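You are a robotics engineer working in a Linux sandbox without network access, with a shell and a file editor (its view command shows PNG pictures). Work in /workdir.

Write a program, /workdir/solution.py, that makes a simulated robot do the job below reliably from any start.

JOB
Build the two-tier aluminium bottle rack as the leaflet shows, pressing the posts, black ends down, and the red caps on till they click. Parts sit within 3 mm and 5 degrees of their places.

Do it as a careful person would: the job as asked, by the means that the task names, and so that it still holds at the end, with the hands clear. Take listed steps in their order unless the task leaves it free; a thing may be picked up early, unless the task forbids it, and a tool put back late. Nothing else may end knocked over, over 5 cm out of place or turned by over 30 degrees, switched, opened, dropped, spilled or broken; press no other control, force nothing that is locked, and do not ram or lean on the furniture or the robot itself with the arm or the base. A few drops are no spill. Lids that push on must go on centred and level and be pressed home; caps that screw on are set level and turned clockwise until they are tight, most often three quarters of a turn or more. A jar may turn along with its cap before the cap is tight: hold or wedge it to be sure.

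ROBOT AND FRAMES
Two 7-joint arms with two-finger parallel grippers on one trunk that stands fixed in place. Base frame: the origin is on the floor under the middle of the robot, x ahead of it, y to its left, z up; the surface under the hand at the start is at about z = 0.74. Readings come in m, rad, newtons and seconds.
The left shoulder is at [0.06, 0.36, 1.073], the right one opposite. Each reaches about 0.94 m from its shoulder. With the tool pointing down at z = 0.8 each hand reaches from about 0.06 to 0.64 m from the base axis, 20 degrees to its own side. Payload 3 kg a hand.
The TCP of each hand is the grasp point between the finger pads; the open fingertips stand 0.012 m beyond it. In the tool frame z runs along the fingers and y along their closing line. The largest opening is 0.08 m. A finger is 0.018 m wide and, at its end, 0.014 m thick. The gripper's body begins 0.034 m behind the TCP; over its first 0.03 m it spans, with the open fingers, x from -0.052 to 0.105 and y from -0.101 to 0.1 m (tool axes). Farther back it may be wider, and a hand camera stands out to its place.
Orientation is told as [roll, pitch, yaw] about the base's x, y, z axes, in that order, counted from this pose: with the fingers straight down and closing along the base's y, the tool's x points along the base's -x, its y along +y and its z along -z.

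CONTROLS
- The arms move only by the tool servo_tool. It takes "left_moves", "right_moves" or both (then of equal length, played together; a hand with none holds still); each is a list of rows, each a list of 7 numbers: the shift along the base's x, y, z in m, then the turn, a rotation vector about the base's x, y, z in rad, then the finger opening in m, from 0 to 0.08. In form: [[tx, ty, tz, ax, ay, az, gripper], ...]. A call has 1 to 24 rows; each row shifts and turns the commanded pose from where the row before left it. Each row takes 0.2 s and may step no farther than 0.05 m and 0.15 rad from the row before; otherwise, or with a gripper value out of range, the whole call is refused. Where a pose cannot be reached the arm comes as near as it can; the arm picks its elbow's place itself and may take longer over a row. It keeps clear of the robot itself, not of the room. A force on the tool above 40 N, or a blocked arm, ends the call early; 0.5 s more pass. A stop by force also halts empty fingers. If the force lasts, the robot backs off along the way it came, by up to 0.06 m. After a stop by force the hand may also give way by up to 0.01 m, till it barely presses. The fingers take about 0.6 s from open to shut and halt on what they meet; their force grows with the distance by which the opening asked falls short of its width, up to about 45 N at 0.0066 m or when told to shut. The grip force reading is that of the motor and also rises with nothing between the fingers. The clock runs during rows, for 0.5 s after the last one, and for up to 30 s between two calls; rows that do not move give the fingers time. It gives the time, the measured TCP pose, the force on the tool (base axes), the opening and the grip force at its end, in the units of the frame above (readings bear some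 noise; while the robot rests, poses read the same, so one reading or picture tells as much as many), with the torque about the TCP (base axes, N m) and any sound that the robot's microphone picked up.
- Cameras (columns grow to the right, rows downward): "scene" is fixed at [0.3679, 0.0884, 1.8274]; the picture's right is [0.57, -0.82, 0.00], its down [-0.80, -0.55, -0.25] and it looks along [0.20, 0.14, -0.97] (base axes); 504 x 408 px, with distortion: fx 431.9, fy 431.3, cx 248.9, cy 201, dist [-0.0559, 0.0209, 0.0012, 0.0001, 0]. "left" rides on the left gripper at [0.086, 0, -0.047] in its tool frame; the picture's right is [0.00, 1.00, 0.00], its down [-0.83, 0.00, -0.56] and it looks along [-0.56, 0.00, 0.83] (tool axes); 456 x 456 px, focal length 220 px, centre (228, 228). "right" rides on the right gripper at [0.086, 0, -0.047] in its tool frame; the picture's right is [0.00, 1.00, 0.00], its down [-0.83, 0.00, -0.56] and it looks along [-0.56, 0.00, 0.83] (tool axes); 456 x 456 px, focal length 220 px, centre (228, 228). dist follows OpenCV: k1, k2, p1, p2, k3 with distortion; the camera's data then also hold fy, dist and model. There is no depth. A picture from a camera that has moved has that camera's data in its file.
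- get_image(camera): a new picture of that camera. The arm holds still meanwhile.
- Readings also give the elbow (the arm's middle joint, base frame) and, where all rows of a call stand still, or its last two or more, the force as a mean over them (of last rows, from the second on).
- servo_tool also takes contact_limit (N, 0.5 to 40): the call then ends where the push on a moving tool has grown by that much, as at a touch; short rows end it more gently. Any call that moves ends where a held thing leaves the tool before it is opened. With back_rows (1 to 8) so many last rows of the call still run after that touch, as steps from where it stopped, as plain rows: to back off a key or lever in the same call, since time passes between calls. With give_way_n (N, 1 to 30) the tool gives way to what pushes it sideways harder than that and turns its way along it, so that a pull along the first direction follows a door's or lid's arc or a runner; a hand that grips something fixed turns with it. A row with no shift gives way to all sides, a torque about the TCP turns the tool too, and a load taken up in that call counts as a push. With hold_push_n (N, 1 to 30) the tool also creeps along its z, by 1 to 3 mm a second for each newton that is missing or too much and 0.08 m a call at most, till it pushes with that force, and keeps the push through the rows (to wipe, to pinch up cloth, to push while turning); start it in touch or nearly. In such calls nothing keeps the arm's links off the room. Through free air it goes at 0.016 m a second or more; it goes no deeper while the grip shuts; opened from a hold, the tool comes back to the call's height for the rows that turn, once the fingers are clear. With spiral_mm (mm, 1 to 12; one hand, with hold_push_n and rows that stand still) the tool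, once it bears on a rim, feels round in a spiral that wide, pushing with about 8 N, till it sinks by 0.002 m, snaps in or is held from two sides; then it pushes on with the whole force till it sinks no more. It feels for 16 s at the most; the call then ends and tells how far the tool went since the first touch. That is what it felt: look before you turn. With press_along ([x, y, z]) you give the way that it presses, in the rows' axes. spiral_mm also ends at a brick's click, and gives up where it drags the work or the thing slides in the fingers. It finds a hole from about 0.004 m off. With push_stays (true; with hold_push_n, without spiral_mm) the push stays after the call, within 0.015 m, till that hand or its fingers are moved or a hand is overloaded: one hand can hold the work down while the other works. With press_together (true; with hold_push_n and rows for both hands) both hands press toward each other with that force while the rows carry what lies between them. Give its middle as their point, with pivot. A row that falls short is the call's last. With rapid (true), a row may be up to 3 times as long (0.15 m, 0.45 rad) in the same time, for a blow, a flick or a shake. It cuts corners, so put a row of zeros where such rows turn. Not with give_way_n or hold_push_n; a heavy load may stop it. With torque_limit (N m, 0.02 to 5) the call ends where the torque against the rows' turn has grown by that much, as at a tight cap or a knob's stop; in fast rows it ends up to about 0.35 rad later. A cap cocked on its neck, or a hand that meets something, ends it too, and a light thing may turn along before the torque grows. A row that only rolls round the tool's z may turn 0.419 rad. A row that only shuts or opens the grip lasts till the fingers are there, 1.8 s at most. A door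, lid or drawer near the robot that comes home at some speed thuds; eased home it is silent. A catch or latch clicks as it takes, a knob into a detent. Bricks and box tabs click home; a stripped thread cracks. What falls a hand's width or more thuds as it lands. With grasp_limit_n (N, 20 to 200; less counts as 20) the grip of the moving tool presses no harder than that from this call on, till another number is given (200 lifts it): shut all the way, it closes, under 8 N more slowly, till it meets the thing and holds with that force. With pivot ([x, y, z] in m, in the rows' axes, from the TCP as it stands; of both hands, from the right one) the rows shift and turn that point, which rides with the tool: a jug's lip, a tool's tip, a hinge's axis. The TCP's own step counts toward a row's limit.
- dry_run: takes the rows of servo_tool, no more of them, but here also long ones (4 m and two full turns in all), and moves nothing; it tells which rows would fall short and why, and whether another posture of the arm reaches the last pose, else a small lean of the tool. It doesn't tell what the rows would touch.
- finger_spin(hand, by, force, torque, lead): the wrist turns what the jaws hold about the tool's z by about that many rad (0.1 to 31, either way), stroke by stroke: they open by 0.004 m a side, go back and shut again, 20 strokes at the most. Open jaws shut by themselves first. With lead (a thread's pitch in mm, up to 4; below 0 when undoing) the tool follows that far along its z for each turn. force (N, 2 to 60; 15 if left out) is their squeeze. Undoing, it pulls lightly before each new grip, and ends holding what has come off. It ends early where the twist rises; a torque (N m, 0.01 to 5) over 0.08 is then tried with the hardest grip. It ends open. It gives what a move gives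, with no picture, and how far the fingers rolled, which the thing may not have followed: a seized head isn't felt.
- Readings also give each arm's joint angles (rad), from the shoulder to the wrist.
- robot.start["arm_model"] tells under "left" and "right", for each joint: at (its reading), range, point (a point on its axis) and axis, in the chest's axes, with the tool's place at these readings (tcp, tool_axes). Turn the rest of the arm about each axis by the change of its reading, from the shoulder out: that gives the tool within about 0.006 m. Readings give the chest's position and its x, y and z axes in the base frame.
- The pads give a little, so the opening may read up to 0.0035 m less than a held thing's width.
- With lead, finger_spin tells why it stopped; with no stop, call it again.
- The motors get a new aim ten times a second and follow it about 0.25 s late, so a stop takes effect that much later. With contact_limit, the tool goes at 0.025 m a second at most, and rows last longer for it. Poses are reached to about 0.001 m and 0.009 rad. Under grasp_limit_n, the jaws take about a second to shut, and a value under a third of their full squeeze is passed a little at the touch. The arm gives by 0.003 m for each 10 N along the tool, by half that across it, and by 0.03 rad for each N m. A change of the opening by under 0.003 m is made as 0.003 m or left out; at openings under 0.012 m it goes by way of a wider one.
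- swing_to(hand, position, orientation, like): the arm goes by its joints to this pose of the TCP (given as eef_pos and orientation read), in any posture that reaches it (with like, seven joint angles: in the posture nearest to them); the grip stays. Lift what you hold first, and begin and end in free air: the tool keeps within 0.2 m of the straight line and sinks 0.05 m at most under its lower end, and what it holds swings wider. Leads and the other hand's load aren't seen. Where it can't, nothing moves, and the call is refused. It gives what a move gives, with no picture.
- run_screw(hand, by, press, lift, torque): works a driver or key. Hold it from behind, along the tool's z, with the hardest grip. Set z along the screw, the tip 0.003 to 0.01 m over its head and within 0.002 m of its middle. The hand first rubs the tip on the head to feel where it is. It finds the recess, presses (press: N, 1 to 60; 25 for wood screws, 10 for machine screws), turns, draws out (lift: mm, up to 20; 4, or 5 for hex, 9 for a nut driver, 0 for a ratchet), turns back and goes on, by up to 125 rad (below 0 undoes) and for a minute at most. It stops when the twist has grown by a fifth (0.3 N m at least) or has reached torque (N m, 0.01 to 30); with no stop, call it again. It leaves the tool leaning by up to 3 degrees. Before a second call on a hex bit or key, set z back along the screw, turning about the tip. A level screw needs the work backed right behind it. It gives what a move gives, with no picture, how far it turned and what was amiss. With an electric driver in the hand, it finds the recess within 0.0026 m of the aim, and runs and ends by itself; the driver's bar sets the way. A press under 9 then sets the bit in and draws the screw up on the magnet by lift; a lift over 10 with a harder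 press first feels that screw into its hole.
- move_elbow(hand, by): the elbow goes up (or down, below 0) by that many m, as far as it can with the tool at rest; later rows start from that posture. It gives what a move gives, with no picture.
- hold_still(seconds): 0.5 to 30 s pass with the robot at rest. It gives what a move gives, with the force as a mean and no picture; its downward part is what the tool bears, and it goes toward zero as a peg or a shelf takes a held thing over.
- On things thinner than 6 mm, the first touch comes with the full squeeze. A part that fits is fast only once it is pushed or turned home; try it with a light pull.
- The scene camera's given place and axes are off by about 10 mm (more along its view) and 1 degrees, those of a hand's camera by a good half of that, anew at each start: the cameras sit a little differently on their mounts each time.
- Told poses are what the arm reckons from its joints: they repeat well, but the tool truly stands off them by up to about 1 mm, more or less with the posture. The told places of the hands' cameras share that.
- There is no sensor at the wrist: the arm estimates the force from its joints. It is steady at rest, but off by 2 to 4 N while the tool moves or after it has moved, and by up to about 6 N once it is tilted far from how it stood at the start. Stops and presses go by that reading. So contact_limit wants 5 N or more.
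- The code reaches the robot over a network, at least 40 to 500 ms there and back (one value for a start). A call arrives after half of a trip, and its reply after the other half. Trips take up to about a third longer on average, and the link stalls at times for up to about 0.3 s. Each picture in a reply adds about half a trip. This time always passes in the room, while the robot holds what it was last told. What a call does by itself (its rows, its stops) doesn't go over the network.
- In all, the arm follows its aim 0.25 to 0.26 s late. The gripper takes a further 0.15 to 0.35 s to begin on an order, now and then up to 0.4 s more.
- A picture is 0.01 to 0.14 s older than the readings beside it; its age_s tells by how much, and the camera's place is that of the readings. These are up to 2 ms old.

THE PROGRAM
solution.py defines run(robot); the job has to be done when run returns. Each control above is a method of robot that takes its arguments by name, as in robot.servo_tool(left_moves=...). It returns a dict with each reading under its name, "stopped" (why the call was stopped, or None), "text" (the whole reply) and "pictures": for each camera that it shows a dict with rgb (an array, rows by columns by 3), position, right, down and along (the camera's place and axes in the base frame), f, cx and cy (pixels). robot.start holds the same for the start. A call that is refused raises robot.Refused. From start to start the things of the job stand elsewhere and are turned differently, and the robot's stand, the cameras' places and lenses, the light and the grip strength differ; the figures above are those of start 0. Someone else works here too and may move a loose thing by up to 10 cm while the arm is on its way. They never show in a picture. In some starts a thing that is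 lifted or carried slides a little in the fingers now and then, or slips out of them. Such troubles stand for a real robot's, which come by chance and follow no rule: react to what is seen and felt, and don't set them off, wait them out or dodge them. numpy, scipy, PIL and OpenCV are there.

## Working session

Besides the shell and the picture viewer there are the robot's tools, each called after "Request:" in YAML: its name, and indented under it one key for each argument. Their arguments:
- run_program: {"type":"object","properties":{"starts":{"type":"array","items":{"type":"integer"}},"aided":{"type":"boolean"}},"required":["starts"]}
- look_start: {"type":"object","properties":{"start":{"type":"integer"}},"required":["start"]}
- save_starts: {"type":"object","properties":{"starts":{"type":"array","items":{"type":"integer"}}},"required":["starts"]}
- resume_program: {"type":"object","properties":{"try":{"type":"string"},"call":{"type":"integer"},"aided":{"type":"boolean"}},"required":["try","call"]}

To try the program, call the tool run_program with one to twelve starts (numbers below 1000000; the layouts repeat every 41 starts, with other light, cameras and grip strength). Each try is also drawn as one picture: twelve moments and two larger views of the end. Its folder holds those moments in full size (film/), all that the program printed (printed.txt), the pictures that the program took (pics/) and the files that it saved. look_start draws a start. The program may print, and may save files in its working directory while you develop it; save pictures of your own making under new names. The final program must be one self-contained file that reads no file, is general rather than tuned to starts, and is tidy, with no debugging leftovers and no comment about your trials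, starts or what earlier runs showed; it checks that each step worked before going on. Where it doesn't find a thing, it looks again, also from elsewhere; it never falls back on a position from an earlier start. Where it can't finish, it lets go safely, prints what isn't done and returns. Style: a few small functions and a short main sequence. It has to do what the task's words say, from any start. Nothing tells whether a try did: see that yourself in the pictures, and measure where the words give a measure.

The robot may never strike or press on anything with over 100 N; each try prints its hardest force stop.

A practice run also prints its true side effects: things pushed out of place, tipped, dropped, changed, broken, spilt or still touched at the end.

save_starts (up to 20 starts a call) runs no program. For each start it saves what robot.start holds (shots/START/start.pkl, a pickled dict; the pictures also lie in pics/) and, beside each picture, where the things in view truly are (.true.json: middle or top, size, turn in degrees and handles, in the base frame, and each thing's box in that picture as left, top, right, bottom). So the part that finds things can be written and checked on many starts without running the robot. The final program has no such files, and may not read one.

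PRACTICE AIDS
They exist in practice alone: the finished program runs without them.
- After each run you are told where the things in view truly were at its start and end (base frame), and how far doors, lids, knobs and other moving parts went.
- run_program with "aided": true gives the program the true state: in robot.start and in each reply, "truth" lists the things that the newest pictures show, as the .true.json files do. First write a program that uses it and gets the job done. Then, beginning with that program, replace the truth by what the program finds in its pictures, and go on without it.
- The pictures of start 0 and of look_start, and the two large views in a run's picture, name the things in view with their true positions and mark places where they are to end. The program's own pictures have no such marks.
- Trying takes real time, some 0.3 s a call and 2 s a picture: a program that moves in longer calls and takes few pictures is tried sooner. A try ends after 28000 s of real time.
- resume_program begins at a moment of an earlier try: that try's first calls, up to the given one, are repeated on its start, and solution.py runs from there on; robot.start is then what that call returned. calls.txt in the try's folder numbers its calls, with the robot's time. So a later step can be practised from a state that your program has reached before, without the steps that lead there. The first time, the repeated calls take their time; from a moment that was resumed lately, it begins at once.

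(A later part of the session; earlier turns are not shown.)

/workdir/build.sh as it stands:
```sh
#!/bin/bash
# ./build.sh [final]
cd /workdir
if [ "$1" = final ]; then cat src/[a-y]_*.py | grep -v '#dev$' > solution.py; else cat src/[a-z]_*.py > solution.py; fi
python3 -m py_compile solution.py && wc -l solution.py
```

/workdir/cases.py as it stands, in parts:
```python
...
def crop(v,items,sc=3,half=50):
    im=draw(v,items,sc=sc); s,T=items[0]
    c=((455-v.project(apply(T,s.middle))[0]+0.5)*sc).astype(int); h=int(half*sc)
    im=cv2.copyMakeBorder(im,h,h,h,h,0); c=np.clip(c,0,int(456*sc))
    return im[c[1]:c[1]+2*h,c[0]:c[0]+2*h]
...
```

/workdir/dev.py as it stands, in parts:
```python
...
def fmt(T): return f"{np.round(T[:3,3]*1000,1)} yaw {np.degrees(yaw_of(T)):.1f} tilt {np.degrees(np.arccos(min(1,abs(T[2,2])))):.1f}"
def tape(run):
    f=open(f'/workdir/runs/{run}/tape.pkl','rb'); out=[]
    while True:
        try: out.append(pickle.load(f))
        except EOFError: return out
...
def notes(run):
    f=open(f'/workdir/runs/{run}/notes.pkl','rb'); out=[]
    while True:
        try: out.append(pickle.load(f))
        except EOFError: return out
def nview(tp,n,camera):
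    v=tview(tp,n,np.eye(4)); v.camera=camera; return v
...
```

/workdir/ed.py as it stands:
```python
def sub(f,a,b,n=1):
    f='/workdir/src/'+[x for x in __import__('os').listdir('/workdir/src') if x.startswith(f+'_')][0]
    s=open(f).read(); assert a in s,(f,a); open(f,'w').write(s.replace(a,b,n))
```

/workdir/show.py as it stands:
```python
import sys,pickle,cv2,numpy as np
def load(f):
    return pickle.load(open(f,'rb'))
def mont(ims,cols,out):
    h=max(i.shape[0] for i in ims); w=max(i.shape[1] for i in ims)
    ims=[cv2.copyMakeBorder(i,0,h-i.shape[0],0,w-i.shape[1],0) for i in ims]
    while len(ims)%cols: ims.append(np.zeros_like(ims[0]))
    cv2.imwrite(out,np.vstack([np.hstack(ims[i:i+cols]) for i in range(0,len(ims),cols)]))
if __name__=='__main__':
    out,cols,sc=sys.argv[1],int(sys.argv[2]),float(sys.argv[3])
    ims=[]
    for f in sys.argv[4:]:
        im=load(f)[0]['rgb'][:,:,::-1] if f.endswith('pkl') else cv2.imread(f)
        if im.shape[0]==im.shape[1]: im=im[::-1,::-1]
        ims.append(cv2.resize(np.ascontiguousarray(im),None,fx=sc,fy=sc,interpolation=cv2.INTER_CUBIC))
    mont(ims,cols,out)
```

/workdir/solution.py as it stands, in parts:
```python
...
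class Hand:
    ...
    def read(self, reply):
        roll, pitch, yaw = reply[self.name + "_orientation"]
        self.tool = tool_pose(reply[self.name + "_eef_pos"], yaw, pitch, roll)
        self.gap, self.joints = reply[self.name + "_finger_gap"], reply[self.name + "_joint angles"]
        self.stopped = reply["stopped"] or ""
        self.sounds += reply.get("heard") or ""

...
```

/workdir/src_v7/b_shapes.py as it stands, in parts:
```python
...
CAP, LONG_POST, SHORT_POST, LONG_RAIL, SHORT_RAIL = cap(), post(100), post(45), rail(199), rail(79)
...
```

```bash
cd /workdir && cat > t39.py <<'E'
from dev import *
from cases import crop
ims=[]
for run in ('030_start119','030_start124'):
    tp=tape(run); N=notes(run)
    for j,(w,n,k) in enumerate(N):
        if w=='relocate' and k['kind']=='red cap' and k['frame'][2,3]>0.85:
            print(run,n,fmt(k['frame'])); ims.append(crop(nview(tp,n,k['camera']),[(CAP,k['frame'])],4,36))
mont(ims,4,'m.jpg')
E
python3 t39.py
```

```text
030_start119 366 [341.4 234.2 895.3] yaw -90.0 tilt 2.8
030_start119 386 [344.3  13.  892.6] yaw -90.3 tilt 0.5
030_start124 353 [393.8 -25.  892.7] yaw -90.2 tilt 0.4
030_start124 374 [389.8 195.4 896.6] yaw -90.1 tilt 1.2
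```

View /workdir/m.jpg

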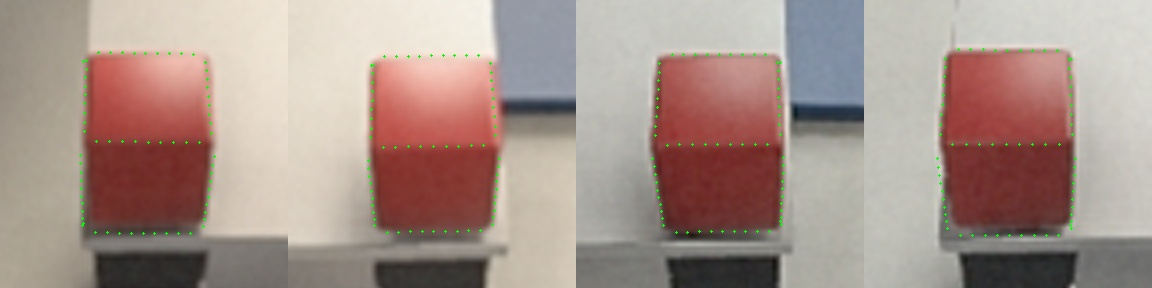

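```bash
cd /workdir && python3 - <<'E'
from ed import sub
sub('k','except (Trouble, bench.robot.Refused) as trouble:','except (Trouble, ValueError, bench.robot.Refused) as trouble:')
sub('j','''        far = views  #dev
''','''        far = views  #dev
''')
E
rm -rf src_v8; cp -r src src_v8; ./build.sh final; grep -n '#' solution.py | grep -v '# -----' | cut -c1-150; grep -n 'open(\|pickle\|truth\|Spy\|fmt(\| log(' solution.py; python3 -m pyflakes solution.py 2>&1 | head; python3 - <<'E'
import re,builtins,symtable
s=open('solution.py').read()
print('triple blank:',len(re.findall(r'\n\n\n\n',s)),'long:',sum(len(l)>120 for l in s.split('\n')))
import solution
def walk(t):
    for x in t.get_symbols():
        if x.is_global() and x.is_referenced() and not hasattr(solution,x.get_name()) and not hasattr(builtins,x.get_name()): print('undefined',x.get_name())
    for c in t.get_children(): walk(c)
walk(symtable.symtable(s,'s','exec'))
E
tail -52 solution.py
```

```text
1598 solution.py
225:# grips: place, closing line and width, the best first; turns: those that leave the part the same; entry: its way in
887:# grasp: the tool in the part's frame once it is held; skew: how the open hand is turned off that, for reach or room
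python3.13: No module named pyflakes
triple blank: 0 long: 0
undefined x
undefined y
undefined side
undefined i
undefined shape
undefined inset
undefined z
undefined half
undefined axis
undefined angle
undefined roll
undefined yaw
undefined handicap
undefined across
undefined down
undefined swing

# ---------------------------------------------------------------- trouble, and the main sequence

def let_go(bench):
    """Frees the hands and lifts them; what one still holds is set down on the table."""
    for hand in bench.hands:
        part = hand.part
        if part and not hand.holds():
            part.frame, hand.part = hand.tool @ hand.in_hand, None
            bench.lose(part)
        hand.aim = hand.tool
        if hand.tool[2, 3] < TABLE + 0.25:
            hand.move(raised(hand.tool, 0.04), step=0.01)
        if hand.part:
            bench.lose(set_down(bench, hand, place_aside(bench, hand)))


def persist(bench, step, *arguments):
    """Does the step; after trouble it frees the hands, finds what has strayed, and tries again."""
    for attempt in range(9):
        try:
            if attempt:
                let_go(bench)
                find_missing(bench)
            return step(bench, *arguments)
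        except (Trouble, ValueError, bench.robot.Refused) as trouble:
            print(f"Trouble: {trouble}")
    raise Trouble("gave up after several tries")


def finish(bench):
    let_go(bench)
    for hand in bench.hands:
        park(bench, hand)


def run(robot):
    bench, steps = Bench(robot), leaflet()
    try:
        for step in (survey, bring_base, find_front):
            persist(bench, step)
        for step in steps:
            step.sort(key=lambda item: (item[0].half.max(), -(bench.rack.frame @ item[1])[0, 3]))
            while step:
                persist(bench, fit, *step[0])
                step.pop(0)
        print("The rack is built.")
    except Trouble as trouble:
        left = ", ".join(KINDS[shape].name for step in steps for shape, _ in step)
        print(f"Not done ({trouble}). Still to fit: {left}.")
    with contextlib.suppress(Trouble):
        persist(bench, finish)
```

Request:
run_program:
  starts: [209,210,211,212,213,214,215,217,220,221,222,40]

```text
start 209: the program ran to its end; ended at 882 s after 483 calls; force stops 0; side effects: none; picture: runs/031_start209/film.png
truly, at the start (base frame, m): rack base frame middle [0.685, 0.273, 0.765], turned 29.0 degrees; rack shelf middle [0.61, 0.557, 0.773], turned -100.0 degrees; rack shelf middle [0.779, 0.545, 0.773], turned -90.0 degrees; corner joint middle [0.723, 0.028, 0.775], turned -95.0 degrees; corner joint middle [0.717, -0.034, 0.775], turned -95.0 degrees; corner joint middle [0.712, -0.096, 0.775], turned -95.0 degrees; corner joint middle [0.707, -0.158, 0.775], turned -95.0 degrees; long rail middle [0.617, -0.033, 0.754], turned -95.0 degrees; short rail middle [0.669, 0.022, 0.754], turned -95.0 degrees; long rail middle [0.57, -0.029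, 0.754], turned -95.0 degrees; short rail middle [0.659, -0.097, 0.754], turned -95.0 degrees; back guard rail middle [0.762, -0.068, 0.763], turned -95.0 degrees; long post middle [0.823, 0.039, 0.794], turned -95.0 degrees; long post middle [0.819, -0.005, 0.794], turned -95.0 degrees; long post middle [0.815, -0.05, 0.794], turned -95.0 degrees; long post middle [0.811, -0.095, 0.794], turned -95.0 degrees
truly, at the end (base frame, m): rack base frame middle [0.44, 0.14, 0.765], turned -89.0 degrees; rack shelf middle [0.44, 0.14, 0.779], turned -89.0 degrees; rack shelf middle [0.439, 0.14, 0.903], turned -89.0 degrees; corner joint middle [0.396, 0.242, 0.879], turned -89.0 degrees; corner joint middle [0.398, 0.036, 0.879], turned 0.0 degrees; corner joint middle [0.481, 0.243, 0.879], turned -179.0 degrees; corner joint middle [0.484, 0.037, 0.879], turned 90.0 degrees; long rail middle [0.39, 0.139, 0.878], turned -89.0 degrees; back guard rail middle [0.489, 0.14, 0.938], turned -89.0 degrees; long post middle [0.391, 0.029, 0.818], turned -89.0 degrees; long post middle [0.389, 0.249, 0.818], turned -90.0 degrees; long post middle [0.489, 0.25, 0.818], turned -179.0 degrees; short post middle [0.488, 0.25, 0.915], turned -90.0 degrees; red end cap middle [0.389, 0.249, 0.903], turned -89.0 degrees; short post middle [0.491, 0.03, 0.915], turned -90.0 degrees; red end cap middle [0.391, 0.029, 0.903], turned -90.0 degrees
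The rack is built.

start 210: the program ran to its end; ended at 936 s after 478 calls; force stops 0; side effects: none; picture: runs/031_start210/film.png
truly, at the start (base frame, m): rack base frame middle [0.663, 0.277, 0.765], turned -165.0 degrees; rack shelf middle [0.598, 0.629, 0.773], turned -112.0 degrees; rack shelf middle [0.79, 0.65, 0.773], turned -89.0 degrees; corner joint middle [0.71, 0.081, 0.775], turned -87.0 degrees; corner joint middle [0.714, 0.019, 0.775], turned -87.0 degrees; corner joint middle [0.717, -0.043, 0.775], turned -87.0 degrees; corner joint middle [0.721, -0.105, 0.775], turned -87.0 degrees; long rail middle [0.614, 0.005, 0.754], turned -87.0 degrees; short rail middle [0.658, 0.068, 0.754], turned -87.0 degrees; long rail middle [0.567, 0.002, 0.754], turned -87.0 degrees; short rail middle [0.665, -0.052, 0.754], turned -87.0 degrees; back guard rail middle [0.762, -0.009, 0.763], turned -87.0 degrees; long post middle [0.808, 0.107, 0.794], turned -87.0 degrees; long post middle [0.81, 0.062, 0.794], turned -87.0 degrees; long post middle [0.813, 0.017, 0.794], turned -87.0 degrees; long post middle [0.816, -0.028, 0.794], turned -87.0 degrees
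truly, at the end (base frame, m): rack base frame middle [0.387, 0.185, 0.765], turned 90.0 degrees; rack shelf middle [0.387, 0.184, 0.779], turned -90.0 degrees; rack shelf middle [0.386, 0.185, 0.903], turned -90.0 degrees; corner joint middle [0.43, 0.288, 0.879], turned 180.0 degrees; corner joint middle [0.429, 0.081, 0.879], turned 90.0 degrees; corner joint middle [0.344, 0.288, 0.879], turned -90.0 degrees; corner joint middle [0.343, 0.082, 0.879], turned 0.0 degrees; long rail middle [0.337, 0.185, 0.878], turned -90.0 degrees; short rail middle [0.386, 0.075, 0.878], turned 179.0 degrees; back guard rail middle [0.337, 0.185, 0.938], turned -90.0 degrees; long post middle [0.436, 0.075, 0.818], turned -90.0 degrees; long post middle [0.336, 0.075, 0.818], turned -90.0 degrees; long post middle [0.337, 0.295, 0.818], turned -90.0 degrees; short post middle [0.337, 0.295, 0.915], turned -91.0 degrees; red end cap middle [0.436, 0.074, 0.903], turned -90.0 degrees; short post middle [0.336, 0.075, 0.915], turned -90.0 degrees
Trouble: the guard rail left the fingers
The rack is built.

start 211: the program ran to its end; ended at 825 s after 450 calls; force stops 0; side effects: none; picture: runs/031_start211/film.png
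truly, at the start (base frame, m): rack base frame middle [0.564, 0.212, 0.765], turned -34.0 degrees; rack shelf middle [0.532, 0.562, 0.771], turned 131.0 degrees; rack shelf middle [0.737, 0.567, 0.773], turned -90.0 degrees; corner joint middle [0.644, 0.017, 0.775], turned -82.0 degrees; corner joint middle [0.653, -0.045, 0.775], turned -82.0 degrees; corner joint middle [0.662, -0.106, 0.775], turned -82.0 degrees; corner joint middle [0.67, -0.168, 0.775], turned -82.0 degrees; long rail middle [0.555, -0.067, 0.754], turned -82.0 degrees; short rail middle [0.593, -0.001, 0.754], turned -82.0 degrees; long rail middle [0.508, -0.073, 0.754], turned -82.0 degrees; short rail middle [0.61, -0.12, 0.754], turned -82.0 degrees; back guard rail middle [0.704, -0.068, 0.763], turned -82.0 degrees; long post middle [0.739, 0.051, 0.794], turned -82.0 degrees; long post middle [0.746, 0.006, 0.794], turned -82.0 degrees; long post middle [0.752, -0.038, 0.794], turned -82.0 degrees; long post middle [0.758, -0.083, 0.794], turned -82.0 degrees
truly, at the end (base frame, m): rack base frame middle [0.384, 0.131, 0.765], turned 90.0 degrees; rack shelf middle [0.385, 0.13, 0.779], turned 90.0 degrees; rack shelf middle [0.385, 0.13, 0.903], turned -90.0 degrees; corner joint middle [0.428, 0.028, 0.879], turned 91.0 degrees; corner joint middle [0.426, 0.234, 0.879], turned 180.0 degrees; corner joint middle [0.342, 0.027, 0.879], turned 1.0 degrees; corner joint middle [0.34, 0.233, 0.879], turned -89.0 degrees; long rail middle [0.334, 0.131, 0.878], turned -89.0 degrees; short rail middle [0.385, 0.021, 0.878], turned -180.0 degrees; back guard rail middle [0.335, 0.13, 0.938], turned -89.0 degrees; long post middle [0.435, 0.021, 0.818], turned -89.0 degrees; long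 post middle [0.335, 0.02, 0.818], turned -89.0 degrees; long post middle [0.333, 0.24, 0.818], turned -90.0 degrees; short post middle [0.335, 0.02, 0.915], turned -89.0 degrees; red end cap middle [0.433, 0.241, 0.903], turned -90.0 degrees; short post middle [0.333, 0.24, 0.915], turned -89.0 degrees
The rack is built.

start 212: the program ran to its end; ended at 927 s after 503 calls; force stops 0; side effects: none; picture: runs/031_start212/film.png
truly, at the start (base frame, m): rack base frame middle [0.642, 0.235, 0.765], turned -161.0 degrees; rack shelf middle [0.506, 0.49, 0.768], turned 9.0 degrees; rack shelf middle [0.752, 0.532, 0.772], turned 84.0 degrees; corner joint middle [0.68, 0.077, 0.775], turned -90.0 degrees; corner joint middle [0.68, 0.015, 0.775], turned -90.0 degrees; corner joint middle [0.68, -0.047, 0.775], turned -90.0 degrees; corner joint middle [0.68, -0.109, 0.775], turned -90.0 degrees; long rail middle [0.58, 0.007, 0.754], turned -90.0 degrees; short rail middle [0.627, 0.067, 0.754], turned -90.0 degrees; long rail middle [0.533, 0.007, 0.754], turned -90.0 degrees; short rail middle [0.627, -0.053, 0.754], turned -90.0 degrees; back guard rail middle [0.727, -0.015, 0.763], turned -90.0 degrees; long post middle [0.779, 0.098, 0.794], turned -90.0 degrees; long post middle [0.779, 0.053, 0.794], turned -90.0 degrees; long post middle [0.779, 0.008, 0.794], turned -90.0 degrees; long post middle [0.779, -0.037, 0.794], turned -90.0 degrees
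truly, at the end (base frame, m): rack shelf middle [0.387, 0.185, 0.779], turned 91.0 degrees; rack shelf middle [0.386, 0.185, 0.903], turned 91.0 degrees; corner joint middle [0.342, 0.288, 0.879], turned -90.0 degrees; corner joint middle [0.344, 0.082, 0.879], turned 1.0 degrees; corner joint middle [0.428, 0.288, 0.879], turned -180.0 degrees; corner joint middle [0.43, 0.082, 0.879], turned 91.0 degrees; back guard rail middle [0.336, 0.185, 0.938], turned -89.0 degrees; long post middle [0.335, 0.294, 0.818], turned -90.0 degrees; long post middle [0.337, 0.074, 0.818], turned -90.0 degrees; short post middle [0.335, 0.295, 0.915], turned -90.0 degrees; red end cap middle [0.435, 0.296, 0.903], turned -89.0 degrees; short post middle [0.337, 0.075, 0.915], turned -89.0 degrees; red end cap middle [0.437, 0.076, 0.903], turned -89.0 degrees; yellow t-shirt middle [0.593, -0.32, 0.772], its own corners (two of the hem, then the upper outer ends) [[0.514, -0.325, 0.741], [0.586, -0.317, 0.741], [0.643, -0.419, 0.741], [0.538, -0.244, 0.741]], the middle of its top edge [0.677, -0.343, 0.745], 20% lying open; blue shelf tray middle [0.656, 0.616, 0.749], turned -88.0 degrees
Trouble: the shelf left the fingers
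The rack is built.

start 213: the program ran to its end; ended at 868 s after 439 calls; force stops 0; side effects: none; picture: runs/031_start213/film.png
truly, at the start (base frame, m): rack base frame middle [0.691, 0.294, 0.765], turned 140.0 degrees; rack shelf middle [0.556, 0.611, 0.768], turned 120.0 degrees; rack shelf middle [0.828, 0.637, 0.77], turned 162.0 degrees; corner joint middle [0.72, 0.068, 0.775], turned -91.0 degrees; corner joint middle [0.719, 0.006, 0.775], turned -91.0 degrees; corner joint middle [0.718, -0.056, 0.775], turned -91.0 degrees; corner joint middle [0.717, -0.118, 0.775], turned -91.0 degrees; long rail middle [0.619, 0.0, 0.754], turned -91.0 degrees; short rail middle [0.667, 0.059, 0.754], turned -91.0 degrees; long rail middle [0.572, 0.001, 0.754], turned -91.0 degrees; short rail middle [0.665, -0.061, 0.754], turned -91.0 degrees; back guard rail middle [0.766, -0.024, 0.763], turned -91.0 degrees; long post middle [0.82, 0.087, 0.794], turned -91.0 degrees; long post middle [0.819, 0.042, 0.794], turned -91.0 degrees; long post middle [0.818, -0.003, 0.794], turned -91.0 degrees; long post middle [0.817, -0.048, 0.794], turned -91.0 degrees
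truly, at the end (base frame, m): rack base frame middle [0.404, 0.174, 0.765], turned 90.0 degrees; rack shelf middle [0.405, 0.173, 0.779], turned 90.0 degrees; rack shelf middle [0.404, 0.173, 0.903], turned -90.0 degrees; corner joint middle [0.361, 0.277, 0.879], turned -90.0 degrees; corner joint middle [0.361, 0.071, 0.879], turned 0.0 degrees; corner joint middle [0.447, 0.277, 0.879], turned 180.0 degrees; corner joint middle [0.447, 0.071, 0.879], turned 90.0 degrees; short rail middle [0.404, 0.064, 0.878], turned 180.0 degrees; back guard rail middle [0.354, 0.174, 0.938], turned -90.0 degrees; long post middle [0.355, 0.064, 0.818], turned -90.0 degrees; long post middle [0.455, 0.064, 0.818], turned -90.0 degrees; short post middle [0.354, 0.284, 0.915], turned -90.0 degrees; red end cap middle [0.454, 0.284, 0.903], turned -91.0 degrees; short post middle [0.354, 0.064, 0.915], turned -90.0 degrees; red end cap middle [0.454, 0.064, 0.903], turned -90.0 degrees; yellow t-shirt middle [0.643, -0.32, 0.772], its own corners (two of the hem, then the upper outer ends) [[0.564, -0.325, 0.741], [0.636, -0.317, 0.741], [0.693, -0.419, 0.741], [0.588, -0.244, 0.741]], the middle of its top edge [0.727, -0.343, 0.745], 20% lying open
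The rack is built.

start 214: the program ran to its end; ended at 772 s after 447 calls; force stops 0; side effects: none; picture: runs/031_start214/film.png
truly, at the start (base frame, m): rack base frame middle [0.601, 0.136, 0.765], turned 148.0 degrees; rack shelf middle [0.529, 0.465, 0.772], turned -104.0 degrees; rack shelf middle [0.73, 0.487, 0.773], turned -83.0 degrees; corner joint middle [0.68, -0.073, 0.775], turned -90.0 degrees; corner joint middle [0.68, -0.135, 0.775], turned -90.0 degrees; corner joint middle [0.68, -0.197, 0.775], turned -90.0 degrees; corner joint middle [0.68, -0.259, 0.775], turned -90.0 degrees; long rail middle [0.58, -0.143, 0.754], turned -90.0 degrees; short rail middle [0.627, -0.083, 0.754], turned -90.0 degrees; long rail middle [0.533, -0.143, 0.754], turned -90.0 degrees; short rail middle [0.627, -0.203, 0.754], turned -90.0 degrees; back guard rail middle [0.727, -0.165, 0.763], turned -90.0 degrees; long post middle [0.779, -0.052, 0.794], turned -90.0 degrees; long post middle [0.779, -0.097, 0.794], turned -90.0 degrees; long post middle [0.779, -0.142, 0.794], turned -90.0 degrees; long post middle [0.779, -0.187, 0.794], turned -90.0 degrees
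truly, at the end (base frame, m): rack shelf middle [0.409, 0.033, 0.779], turned -90.0 degrees; rack shelf middle [0.408, 0.034, 0.903], turned -90.0 degrees; corner joint middle [0.451, -0.069, 0.879], turned 90.0 degrees; corner joint middle [0.451, 0.137, 0.879], turned -180.0 degrees; corner joint middle [0.365, -0.07, 0.879], turned -1.0 degrees; corner joint middle [0.365, 0.137, 0.879], turned -90.0 degrees; long rail middle [0.359, 0.033, 0.878], turned -90.0 degrees; back guard rail middle [0.458, 0.034, 0.938], turned -90.0 degrees; long post middle [0.358, -0.077, 0.818], turned -90.0 degrees; long post middle [0.358, 0.143, 0.818], turned -90.0 degrees; short post middle [0.458, -0.076, 0.915], turned -90.0 degrees; red end cap middle [0.358, 0.144, 0.903], turned -90.0 degrees; short post middle [0.458, 0.144, 0.915], turned -90.0 degrees; red end cap middle [0.358, -0.077, 0.903], turned -89.0 degrees; yellow t-shirt middle [0.593, -0.471, 0.772], its own corners (two of the hem, then the upper outer ends) [[0.514, -0.475, 0.741], [0.586, -0.467, 0.741], [0.642, -0.569, 0.741], [0.538, -0.394, 0.741]], the middle of its top edge [0.677, -0.494, 0.745], 20% lying open; blue shelf tray middle [0.657, 0.478, 0.749], turned -83.0 degrees
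The rack is built.

start 215: the program ran to its end; ended at 865 s after 449 calls; force stops 0; side effects: none; picture: runs/031_start215/film.png
truly, at the start (base frame, m): rack base frame middle [0.573, 0.283, 0.765], turned 130.0 degrees; rack shelf middle [0.493, 0.632, 0.767], turned 155.0 degrees; rack shelf middle [0.787, 0.624, 0.771], turned 20.0 degrees; corner joint middle [0.662, 0.072, 0.775], turned -91.0 degrees; corner joint middle [0.662, 0.01, 0.775], turned -91.0 degrees; corner joint middle [0.661, -0.052, 0.775], turned -91.0 degrees; corner joint middle [0.66, -0.114, 0.775], turned -91.0 degrees; long rail middle [0.561, 0.003, 0.754], turned -91.0 degrees; short rail middle [0.609, 0.063, 0.754], turned -91.0 degrees; long rail middle [0.515, 0.004, 0.754], turned -91.0 degrees; short rail middle [0.608, -0.057, 0.754], turned -91.0 degrees; back guard rail middle [0.708, -0.02, 0.763], turned -91.0 degrees; long post middle [0.762, 0.091, 0.794], turned -91.0 degrees; long post middle [0.761, 0.046, 0.794], turned -91.0 degrees; long post middle [0.76, 0.001, 0.794], turned -91.0 degrees; long post middle [0.76, -0.044, 0.794], turned -91.0 degrees
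truly, at the end (base frame, m): rack base frame middle [0.387, 0.178, 0.765], turned 90.0 degrees; rack shelf middle [0.387, 0.177, 0.779], turned 90.0 degrees; rack shelf middle [0.386, 0.177, 0.903], turned 90.0 degrees; corner joint middle [0.343, 0.075, 0.879], turned 0.0 degrees; corner joint middle [0.344, 0.281, 0.879], turned -90.0 degrees; corner joint middle [0.43, 0.075, 0.879], turned 89.0 degrees; corner joint middle [0.43, 0.28, 0.879], turned -180.0 degrees; long rail middle [0.336, 0.178, 0.878], turned -90.0 degrees; short rail middle [0.387, 0.288, 0.878], turned 180.0 degrees; back guard rail middle [0.337, 0.178, 0.938], turned -90.0 degrees; long post middle [0.337, 0.068, 0.818], turned -90.0 degrees; long post middle [0.338, 0.288, 0.818], turned -90.0 degrees; long post middle [0.438, 0.288, 0.818], turned -90.0 degrees; short post middle [0.336, 0.068, 0.915], turned -90.0 degrees; red end cap middle [0.437, 0.068, 0.903], turned -90.0 degrees; short post middle [0.337, 0.288, 0.915], turned -90.0 degrees
The rack is built.

start 217: the program ran to its end; ended at 919 s after 442 calls; force stops 0; side effects: none; picture: runs/031_start217/film.png
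truly, at the start (base frame, m): rack base frame middle [0.688, 0.317, 0.765], turned 147.0 degrees; rack shelf middle [0.553, 0.637, 0.769], turned -40.0 degrees; rack shelf middle [0.785, 0.601, 0.773], turned -86.0 degrees; corner joint middle [0.708, 0.072, 0.775], turned -92.0 degrees; corner joint middle [0.706, 0.01, 0.775], turned -92.0 degrees; corner joint middle [0.704, -0.052, 0.775], turned -92.0 degrees; corner joint middle [0.703, -0.114, 0.775], turned -92.0 degrees; long rail middle [0.606, 0.005, 0.754], turned -92.0 degrees; short rail middle [0.654, 0.063, 0.754], turned -92.0 degrees; long rail middle [0.559, 0.006, 0.754], turned -92.0 degrees; short rail middle [0.651, -0.057, 0.754], turned -92.0 degrees; back guard rail middle [0.752, -0.021, 0.763], turned -92.0 degrees; long post middle [0.807, 0.09, 0.794], turned -92.0 degrees; long post middle [0.806, 0.045, 0.794], turned -92.0 degrees; long post middle [0.805, 0.0, 0.794], turned -92.0 degrees; long post middle [0.804, -0.045, 0.794], turned -92.0 degrees
truly, at the end (base frame, m): rack base frame middle [0.394, 0.178, 0.765], turned 91.0 degrees; rack shelf middle [0.395, 0.177, 0.779], turned -90.0 degrees; rack shelf middle [0.395, 0.179, 0.903], turned -89.0 degrees; corner joint middle [0.35, 0.281, 0.879], turned -89.0 degrees; corner joint middle [0.352, 0.074, 0.879], turned 1.0 degrees; corner joint middle [0.436, 0.282, 0.879], turned -180.0 degrees; corner joint middle [0.439, 0.075, 0.879], turned 91.0 degrees; long rail middle [0.345, 0.178, 0.878], turned -89.0 degrees; short rail middle [0.394, 0.288, 0.878], turned -179.0 degrees; back guard rail middle [0.345, 0.178, 0.938], turned -89.0 degrees; long post middle [0.343, 0.287, 0.818], turned 91.0 degrees; long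 post middle [0.346, 0.067, 0.818], turned -89.0 degrees; short post middle [0.343, 0.287, 0.915], turned -89.0 degrees; red end cap middle [0.443, 0.289, 0.903], turned -90.0 degrees; short post middle [0.345, 0.067, 0.915], turned -89.0 degrees; red end cap middle [0.446, 0.068, 0.903], turned -89.0 degrees
The rack is built.

start 220: the program ran to its end; ended at 922 s after 437 calls; force stops 0; side effects: none; picture: runs/031_start220/film.png
truly, at the start (base frame, m): rack base frame middle [0.611, 0.269, 0.765], turned 126.0 degrees; rack shelf middle [0.56, 0.635, 0.769], turned 22.0 degrees; rack shelf middle [0.784, 0.6, 0.773], turned -90.0 degrees; corner joint middle [0.71, 0.073, 0.775], turned -89.0 degrees; corner joint middle [0.712, 0.011, 0.775], turned -89.0 degrees; corner joint middle [0.713, -0.051, 0.775], turned -89.0 degrees; corner joint middle [0.715, -0.113, 0.775], turned -89.0 degrees; long rail middle [0.612, 0.001, 0.754], turned -89.0 degrees; short rail middle [0.657, 0.062, 0.754], turned -89.0 degrees; long rail middle [0.565, 0.0, 0.754], turned -89.0 degrees; short rail middle [0.661, -0.058, 0.754], turned -89.0 degrees; back guard rail middle [0.76, -0.017, 0.763], turned -89.0 degrees; long post middle [0.809, 0.097, 0.794], turned -89.0 degrees; long post middle [0.81, 0.052, 0.794], turned -89.0 degrees; long post middle [0.811, 0.007, 0.794], turned -89.0 degrees; long post middle [0.812, -0.038, 0.794], turned -89.0 degrees
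truly, at the end (base frame, m): rack base frame middle [0.393, 0.181, 0.765], turned 90.0 degrees; rack shelf middle [0.394, 0.18, 0.779], turned 90.0 degrees; rack shelf middle [0.394, 0.18, 0.903], turned -90.0 degrees; corner joint middle [0.437, 0.078, 0.879], turned 90.0 degrees; corner joint middle [0.436, 0.284, 0.879], turned 180.0 degrees; corner joint middle [0.351, 0.078, 0.879], turned 0.0 degrees; corner joint middle [0.35, 0.283, 0.879], turned -90.0 degrees; long rail middle [0.343, 0.181, 0.878], turned -90.0 degrees; short rail middle [0.393, 0.291, 0.878], turned -179.0 degrees; back guard rail middle [0.343, 0.181, 0.938], turned -90.0 degrees; long post middle [0.443, 0.291, 0.818], turned -89.0 degrees; long post middle [0.344, 0.071, 0.818], turned -90.0 degrees; long post middle [0.343, 0.291, 0.818], turned -90.0 degrees; short post middle [0.344, 0.071, 0.915], turned -90.0 degrees; red end cap middle [0.443, 0.291, 0.903], turned -90.0 degrees; short post middle [0.343, 0.29, 0.915], turned -91.0 degrees
The rack is built.

start 221: the program ran to its end; ended at 1077 s after 491 calls; force stops 0; side effects: none; picture: runs/031_start221/film.png
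truly, at the start (base frame, m): rack base frame middle [0.561, 0.196, 0.765], turned -27.0 degrees; rack shelf middle [0.495, 0.458, 0.767], turned -102.0 degrees; rack shelf middle [0.731, 0.537, 0.773], turned -91.0 degrees; corner joint middle [0.665, 0.016, 0.775], turned -89.0 degrees; corner joint middle [0.666, -0.046, 0.775], turned -89.0 degrees; corner joint middle [0.667, -0.108, 0.775], turned -89.0 degrees; corner joint middle [0.668, -0.17, 0.775], turned -89.0 degrees; long rail middle [0.566, -0.056, 0.754], turned -89.0 degrees; short rail middle [0.612, 0.005, 0.754], turned -89.0 degrees; long rail middle [0.519, -0.056, 0.754], turned -89.0 degrees; short rail middle [0.614, -0.115, 0.754], turned -89.0 degrees; back guard rail middle [0.713, -0.075, 0.763], turned -89.0 degrees; long post middle [0.763, 0.038, 0.794], turned -89.0 degrees; long post middle [0.764, -0.007, 0.794], turned -89.0 degrees; long post middle [0.765, -0.052, 0.794], turned -89.0 degrees; long post middle [0.766, -0.097, 0.794], turned -89.0 degrees
truly, at the end (base frame, m): rack base frame middle [0.396, 0.127, 0.765], turned 90.0 degrees; rack shelf middle [0.397, 0.128, 0.779], turned -90.0 degrees; rack shelf middle [0.396, 0.127, 0.903], turned -89.0 degrees; corner joint middle [0.44, 0.025, 0.879], turned 91.0 degrees; corner joint middle [0.438, 0.231, 0.879], turned -179.0 degrees; corner joint middle [0.354, 0.024, 0.879], turned 0.0 degrees; corner joint middle [0.352, 0.23, 0.879], turned -90.0 degrees; long rail middle [0.346, 0.127, 0.878], turned -89.0 degrees; back guard rail middle [0.346, 0.128, 0.938], turned -90.0 degrees; long post middle [0.347, 0.017, 0.818], turned -90.0 degrees; long post middle [0.345, 0.237, 0.818], turned -180.0 degrees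; short post middle [0.347, 0.017, 0.915], turned -90.0 degrees; red end cap middle [0.445, 0.238, 0.903], turned -90.0 degrees; short post middle [0.345, 0.237, 0.915], turned -90.0 degrees; red end cap middle [0.447, 0.018, 0.903], turned -89.0 degrees; yellow t-shirt middle [0.593, -0.37, 0.772], its own corners (two of the hem, then the upper outer ends) [[0.514, -0.375, 0.741], [0.586, -0.367, 0.741], [0.643, -0.469, 0.741], [0.538, -0.294, 0.741]], the middle of its top edge [0.677, -0.393, 0.745], 20% lying open
Trouble: the long post left the fingers
The rack is built.

start 222: the program ran to its end; ended at 765 s after 439 calls; force stops 0; side effects: none; picture: runs/031_start222/film.png
truly, at the start (base frame, m): rack base frame middle [0.637, 0.22, 0.765], turned -112.0 degrees; rack shelf middle [0.499, 0.489, 0.768], turned 161.0 degrees; rack shelf middle [0.73, 0.539, 0.773], turned -86.0 degrees; corner joint middle [0.671, -0.033, 0.775], turned -88.0 degrees; corner joint middle [0.673, -0.095, 0.775], turned -88.0 degrees; corner joint middle [0.676, -0.157, 0.775], turned -88.0 degrees; corner joint middle [0.678, -0.219, 0.775], turned -88.0 degrees; long rail middle [0.574, -0.107, 0.754], turned -88.0 degrees; short rail middle [0.618, -0.045, 0.754], turned -88.0 degrees; long rail middle [0.527, -0.109, 0.754], turned -88.0 degrees; short rail middle [0.623, -0.165, 0.754], turned -88.0 degrees; back guard rail middle [0.721, -0.123, 0.763], turned -88.0 degrees; long post middle [0.769, -0.008, 0.794], turned -88.0 degrees; long post middle [0.771, -0.053, 0.794], turned -88.0 degrees; long post middle [0.772, -0.098, 0.794], turned -88.0 degrees; long post middle [0.774, -0.143, 0.794], turned -88.0 degrees
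truly, at the end (base frame, m): rack base frame middle [0.402, 0.077, 0.765], turned -91.0 degrees; rack shelf middle [0.402, 0.076, 0.779], turned 89.0 degrees; rack shelf middle [0.401, 0.077, 0.903], turned -91.0 degrees; corner joint middle [0.446, 0.179, 0.879], turned 180.0 degrees; corner joint middle [0.443, -0.027, 0.879], turned 89.0 degrees; corner joint middle [0.36, 0.18, 0.879], turned -90.0 degrees; corner joint middle [0.357, -0.026, 0.879], turned -1.0 degrees; long rail middle [0.352, 0.078, 0.878], turned -91.0 degrees; short rail middle [0.403, 0.187, 0.878], turned 179.0 degrees; back guard rail middle [0.451, 0.075, 0.938], turned -91.0 degrees; long post middle [0.453, 0.186, 0.818], turned -91.0 degrees; long post middle [0.353, 0.187, 0.818], turned -90.0 degrees; long post middle [0.35, -0.033, 0.818], turned -91.0 degrees; short post middle [0.453, 0.186, 0.915], turned -90.0 degrees; red end cap middle [0.35, -0.033, 0.903], turned -91.0 degrees; short post middle [0.45, -0.034, 0.915], turned -90.0 degrees
The rack is built.

start 40: the program ran to its end; ended at 955 s after 437 calls; force stops 0; side effects: none; picture: runs/031_start40/film.png
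truly, at the start (base frame, m): rack base frame middle [0.725, 0.186, 0.765], turned -111.0 degrees; rack shelf middle [0.546, 0.528, 0.766], turned 86.0 degrees; rack shelf middle [0.865, 0.54, 0.769], turned -34.0 degrees; corner joint middle [0.706, -0.016, 0.775], turned -86.0 degrees; corner joint middle [0.711, -0.078, 0.775], turned -86.0 degrees; corner joint middle [0.715, -0.14, 0.775], turned -86.0 degrees; corner joint middle [0.72, -0.202, 0.775], turned -86.0 degrees; long rail middle [0.611, -0.094, 0.754], turned -86.0 degrees; short rail middle [0.654, -0.03, 0.754], turned -86.0 degrees; long rail middle [0.565, -0.098, 0.754], turned -86.0 degrees; short rail middle [0.663, -0.15, 0.754], turned -86.0 degrees; back guard rail middle [0.76, -0.104, 0.763], turned -86.0 degrees; long post middle [0.803, 0.012, 0.794], turned -86.0 degrees; long post middle [0.806, -0.033, 0.794], turned -86.0 degrees; long post middle [0.81, -0.078, 0.794], turned -86.0 degrees; long post middle [0.813, -0.123, 0.794], turned -86.0 degrees
truly, at the end (base frame, m): rack base frame middle [0.439, 0.095, 0.765], turned -90.0 degrees; rack shelf middle [0.44, 0.094, 0.779], turned 90.0 degrees; rack shelf middle [0.439, 0.094, 0.903], turned -90.0 degrees; corner joint middle [0.482, 0.198, 0.879], turned 180.0 degrees; corner joint middle [0.482, -0.008, 0.879], turned 90.0 degrees; corner joint middle [0.396, 0.198, 0.879], turned -91.0 degrees; corner joint middle [0.396, -0.008, 0.879], turned 0.0 degrees; long rail middle [0.389, 0.095, 0.878], turned -90.0 degrees; back guard rail middle [0.488, 0.094, 0.938], turned -90.0 degrees; long post middle [0.389, -0.015, 0.818], turned -91.0 degrees; long post middle [0.389, 0.205, 0.818], turned -90.0 degrees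; short post middle [0.489, -0.015, 0.915], turned -90.0 degrees; red end cap middle [0.389, 0.205, 0.903], turned -91.0 degrees; red end cap middle [0.389, -0.015, 0.903], turned -90.0 degrees; yellow t-shirt middle [0.643, -0.421, 0.772], its own corners (two of the hem, then the upper outer ends) [[0.564, -0.425, 0.741], [0.636, -0.417, 0.741], [0.692, -0.519, 0.741], [0.588, -0.344, 0.741]], the middle of its top edge [0.727, -0.444, 0.745], 20% lying open; blue shelf tray middle [0.711, 0.492, 0.749], turned -91.0 degrees
The rack is built.
```

```bash
cd /workdir && ls runs | tail -20 && wc -l solution.py && grep -n "open(\|import " solution.py | head -20 && ls runs/031_start40
```

```text
030_start118
030_start119
030_start120
030_start121
030_start123
030_start124
030_start125
030_start126
031_start209
031_start210
031_start211
031_start212
031_start213
031_start214
031_start215
031_start217
031_start220
031_start221
031_start222
031_start40
1598 solution.py
7:import contextlib
8:import copy
9:import itertools
10:from collections import namedtuple
11:from functools import cache, cached_property
13:import cv2
14:import numpy as np
15:from scipy.optimize import least_squares
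16:from scipy.spatial import KDTree
17:from scipy.spatial.transform import Rotation
calls.txt
film
film.png
pics
printed.txt
solution.py
```

View /workdir/runs/031_start40/film.png

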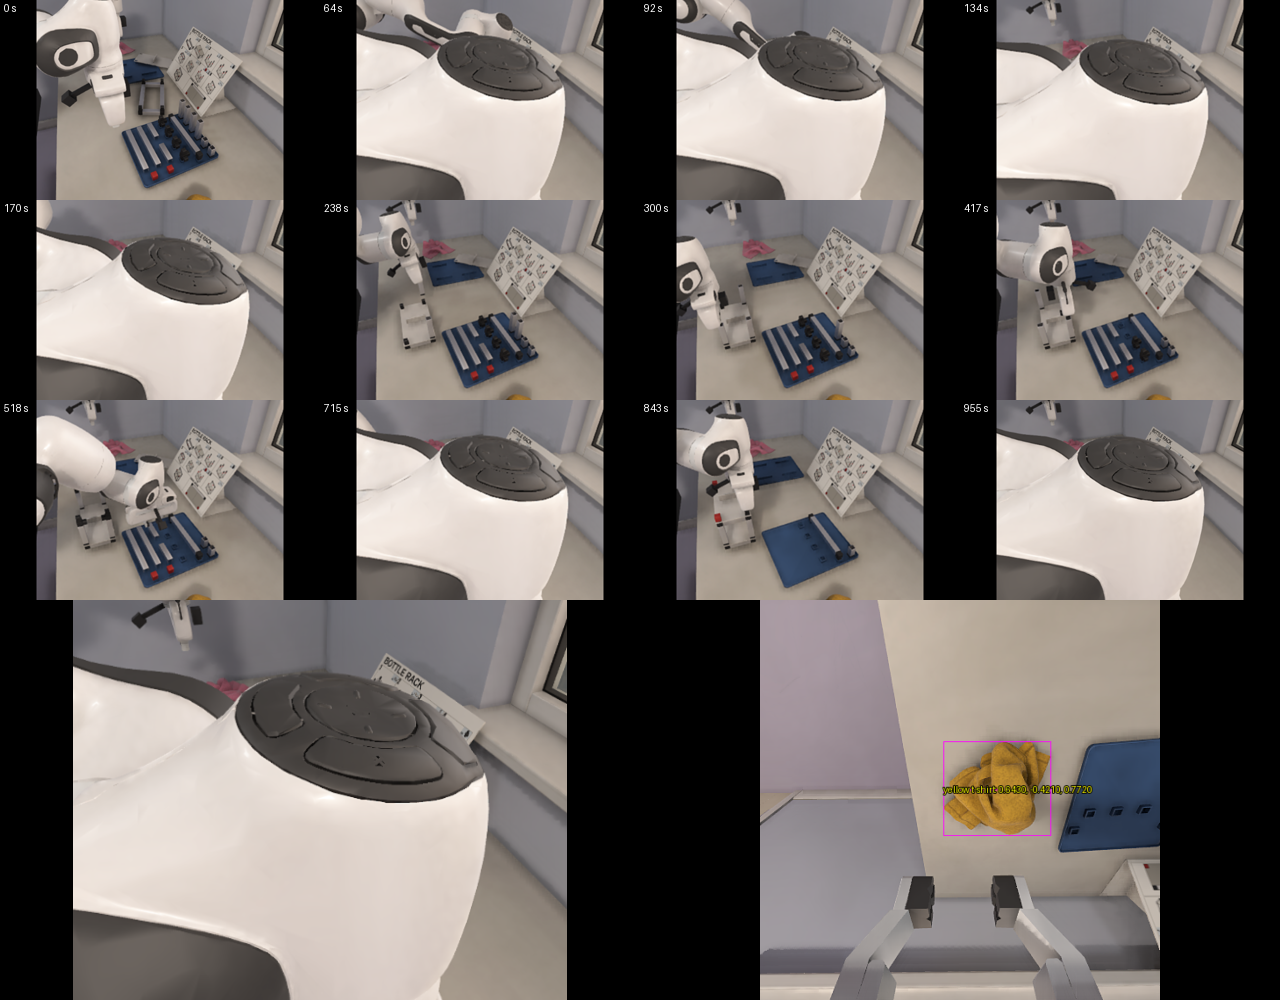

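```bash
cd /workdir && for d in runs/031_start*; do cmp -s $d/solution.py solution.py && s=same || s=DIFF; echo "== $d $s $(ls $d/pics/*.png | wc -l)"; cat $d/printed.txt | tail -5; ls $d/pics/*.png | tail -3; done
```

```text
== runs/031_start209 same 123
The rack is built.
runs/031_start209/pics/524_right.png
runs/031_start209/pics/527_right.png
runs/031_start209/pics/532_right.png
== runs/031_start210 same 134
Trouble: the guard rail left the fingers
The rack is built.
runs/031_start210/pics/520_right.png
runs/031_start210/pics/522_right.png
runs/031_start210/pics/527_right.png
== runs/031_start211 same 121
The rack is built.
runs/031_start211/pics/491_right.png
runs/031_start211/pics/493_right.png
runs/031_start211/pics/499_right.png
== runs/031_start212 same 134
Trouble: the shelf left the fingers
The rack is built.
runs/031_start212/pics/545_right.png
runs/031_start212/pics/547_right.png
runs/031_start212/pics/552_right.png
== runs/031_start213 same 117
The rack is built.
runs/031_start213/pics/481_right.png
runs/031_start213/pics/483_right.png
runs/031_start213/pics/489_right.png
== runs/031_start214 same 120
The rack is built.
runs/031_start214/pics/487_right.png
runs/031_start214/pics/489_right.png
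runs/031_start214/pics/495_right.png
== runs/031_start215 same 119
The rack is built.
runs/031_start215/pics/491_right.png
runs/031_start215/pics/493_right.png
runs/031_start215/pics/498_right.png
== runs/031_start217 same 118
The rack is built.
runs/031_start217/pics/484_right.png
runs/031_start217/pics/486_right.png
runs/031_start217/pics/491_right.png
== runs/031_start220 same 117
The rack is built.
runs/031_start220/pics/479_right.png
runs/031_start220/pics/481_right.png
runs/031_start220/pics/486_right.png
== runs/031_start221 same 136
Trouble: the long post left the fingers
The rack is built.
runs/031_start221/pics/536_right.png
runs/031_start221/pics/538_right.png
runs/031_start221/pics/543_right.png
== runs/031_start222 same 120
The rack is built.
runs/031_start222/pics/478_right.png
runs/031_start222/pics/480_right.png
runs/031_start222/pics/485_right.png
== runs/031_start40 same 117
The rack is built.
runs/031_start40/pics/479_right.png
runs/031_start40/pics/482_right.png
runs/031_start40/pics/487_right.png
```

```bash
cd /workdir && python3 - <<'E'
import glob
from PIL import Image, ImageDraw
ds=sorted(glob.glob('runs/031_start*'))
W=456
im=Image.new('RGB',(4*W,3*W))
for i,d in enumerate(ds):
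    p=sorted(glob.glob(d+'/pics/*.png'))[-1]
    t=Image.open(p).convert('RGB')
    ImageDraw.Draw(t).text((5,5),d.split('_')[1],fill=(255,255,0))
    im.paste(t,((i%4)*W,(i//4)*W))
im.save('final_views_031.png')
E
```

```text
(no output)
```

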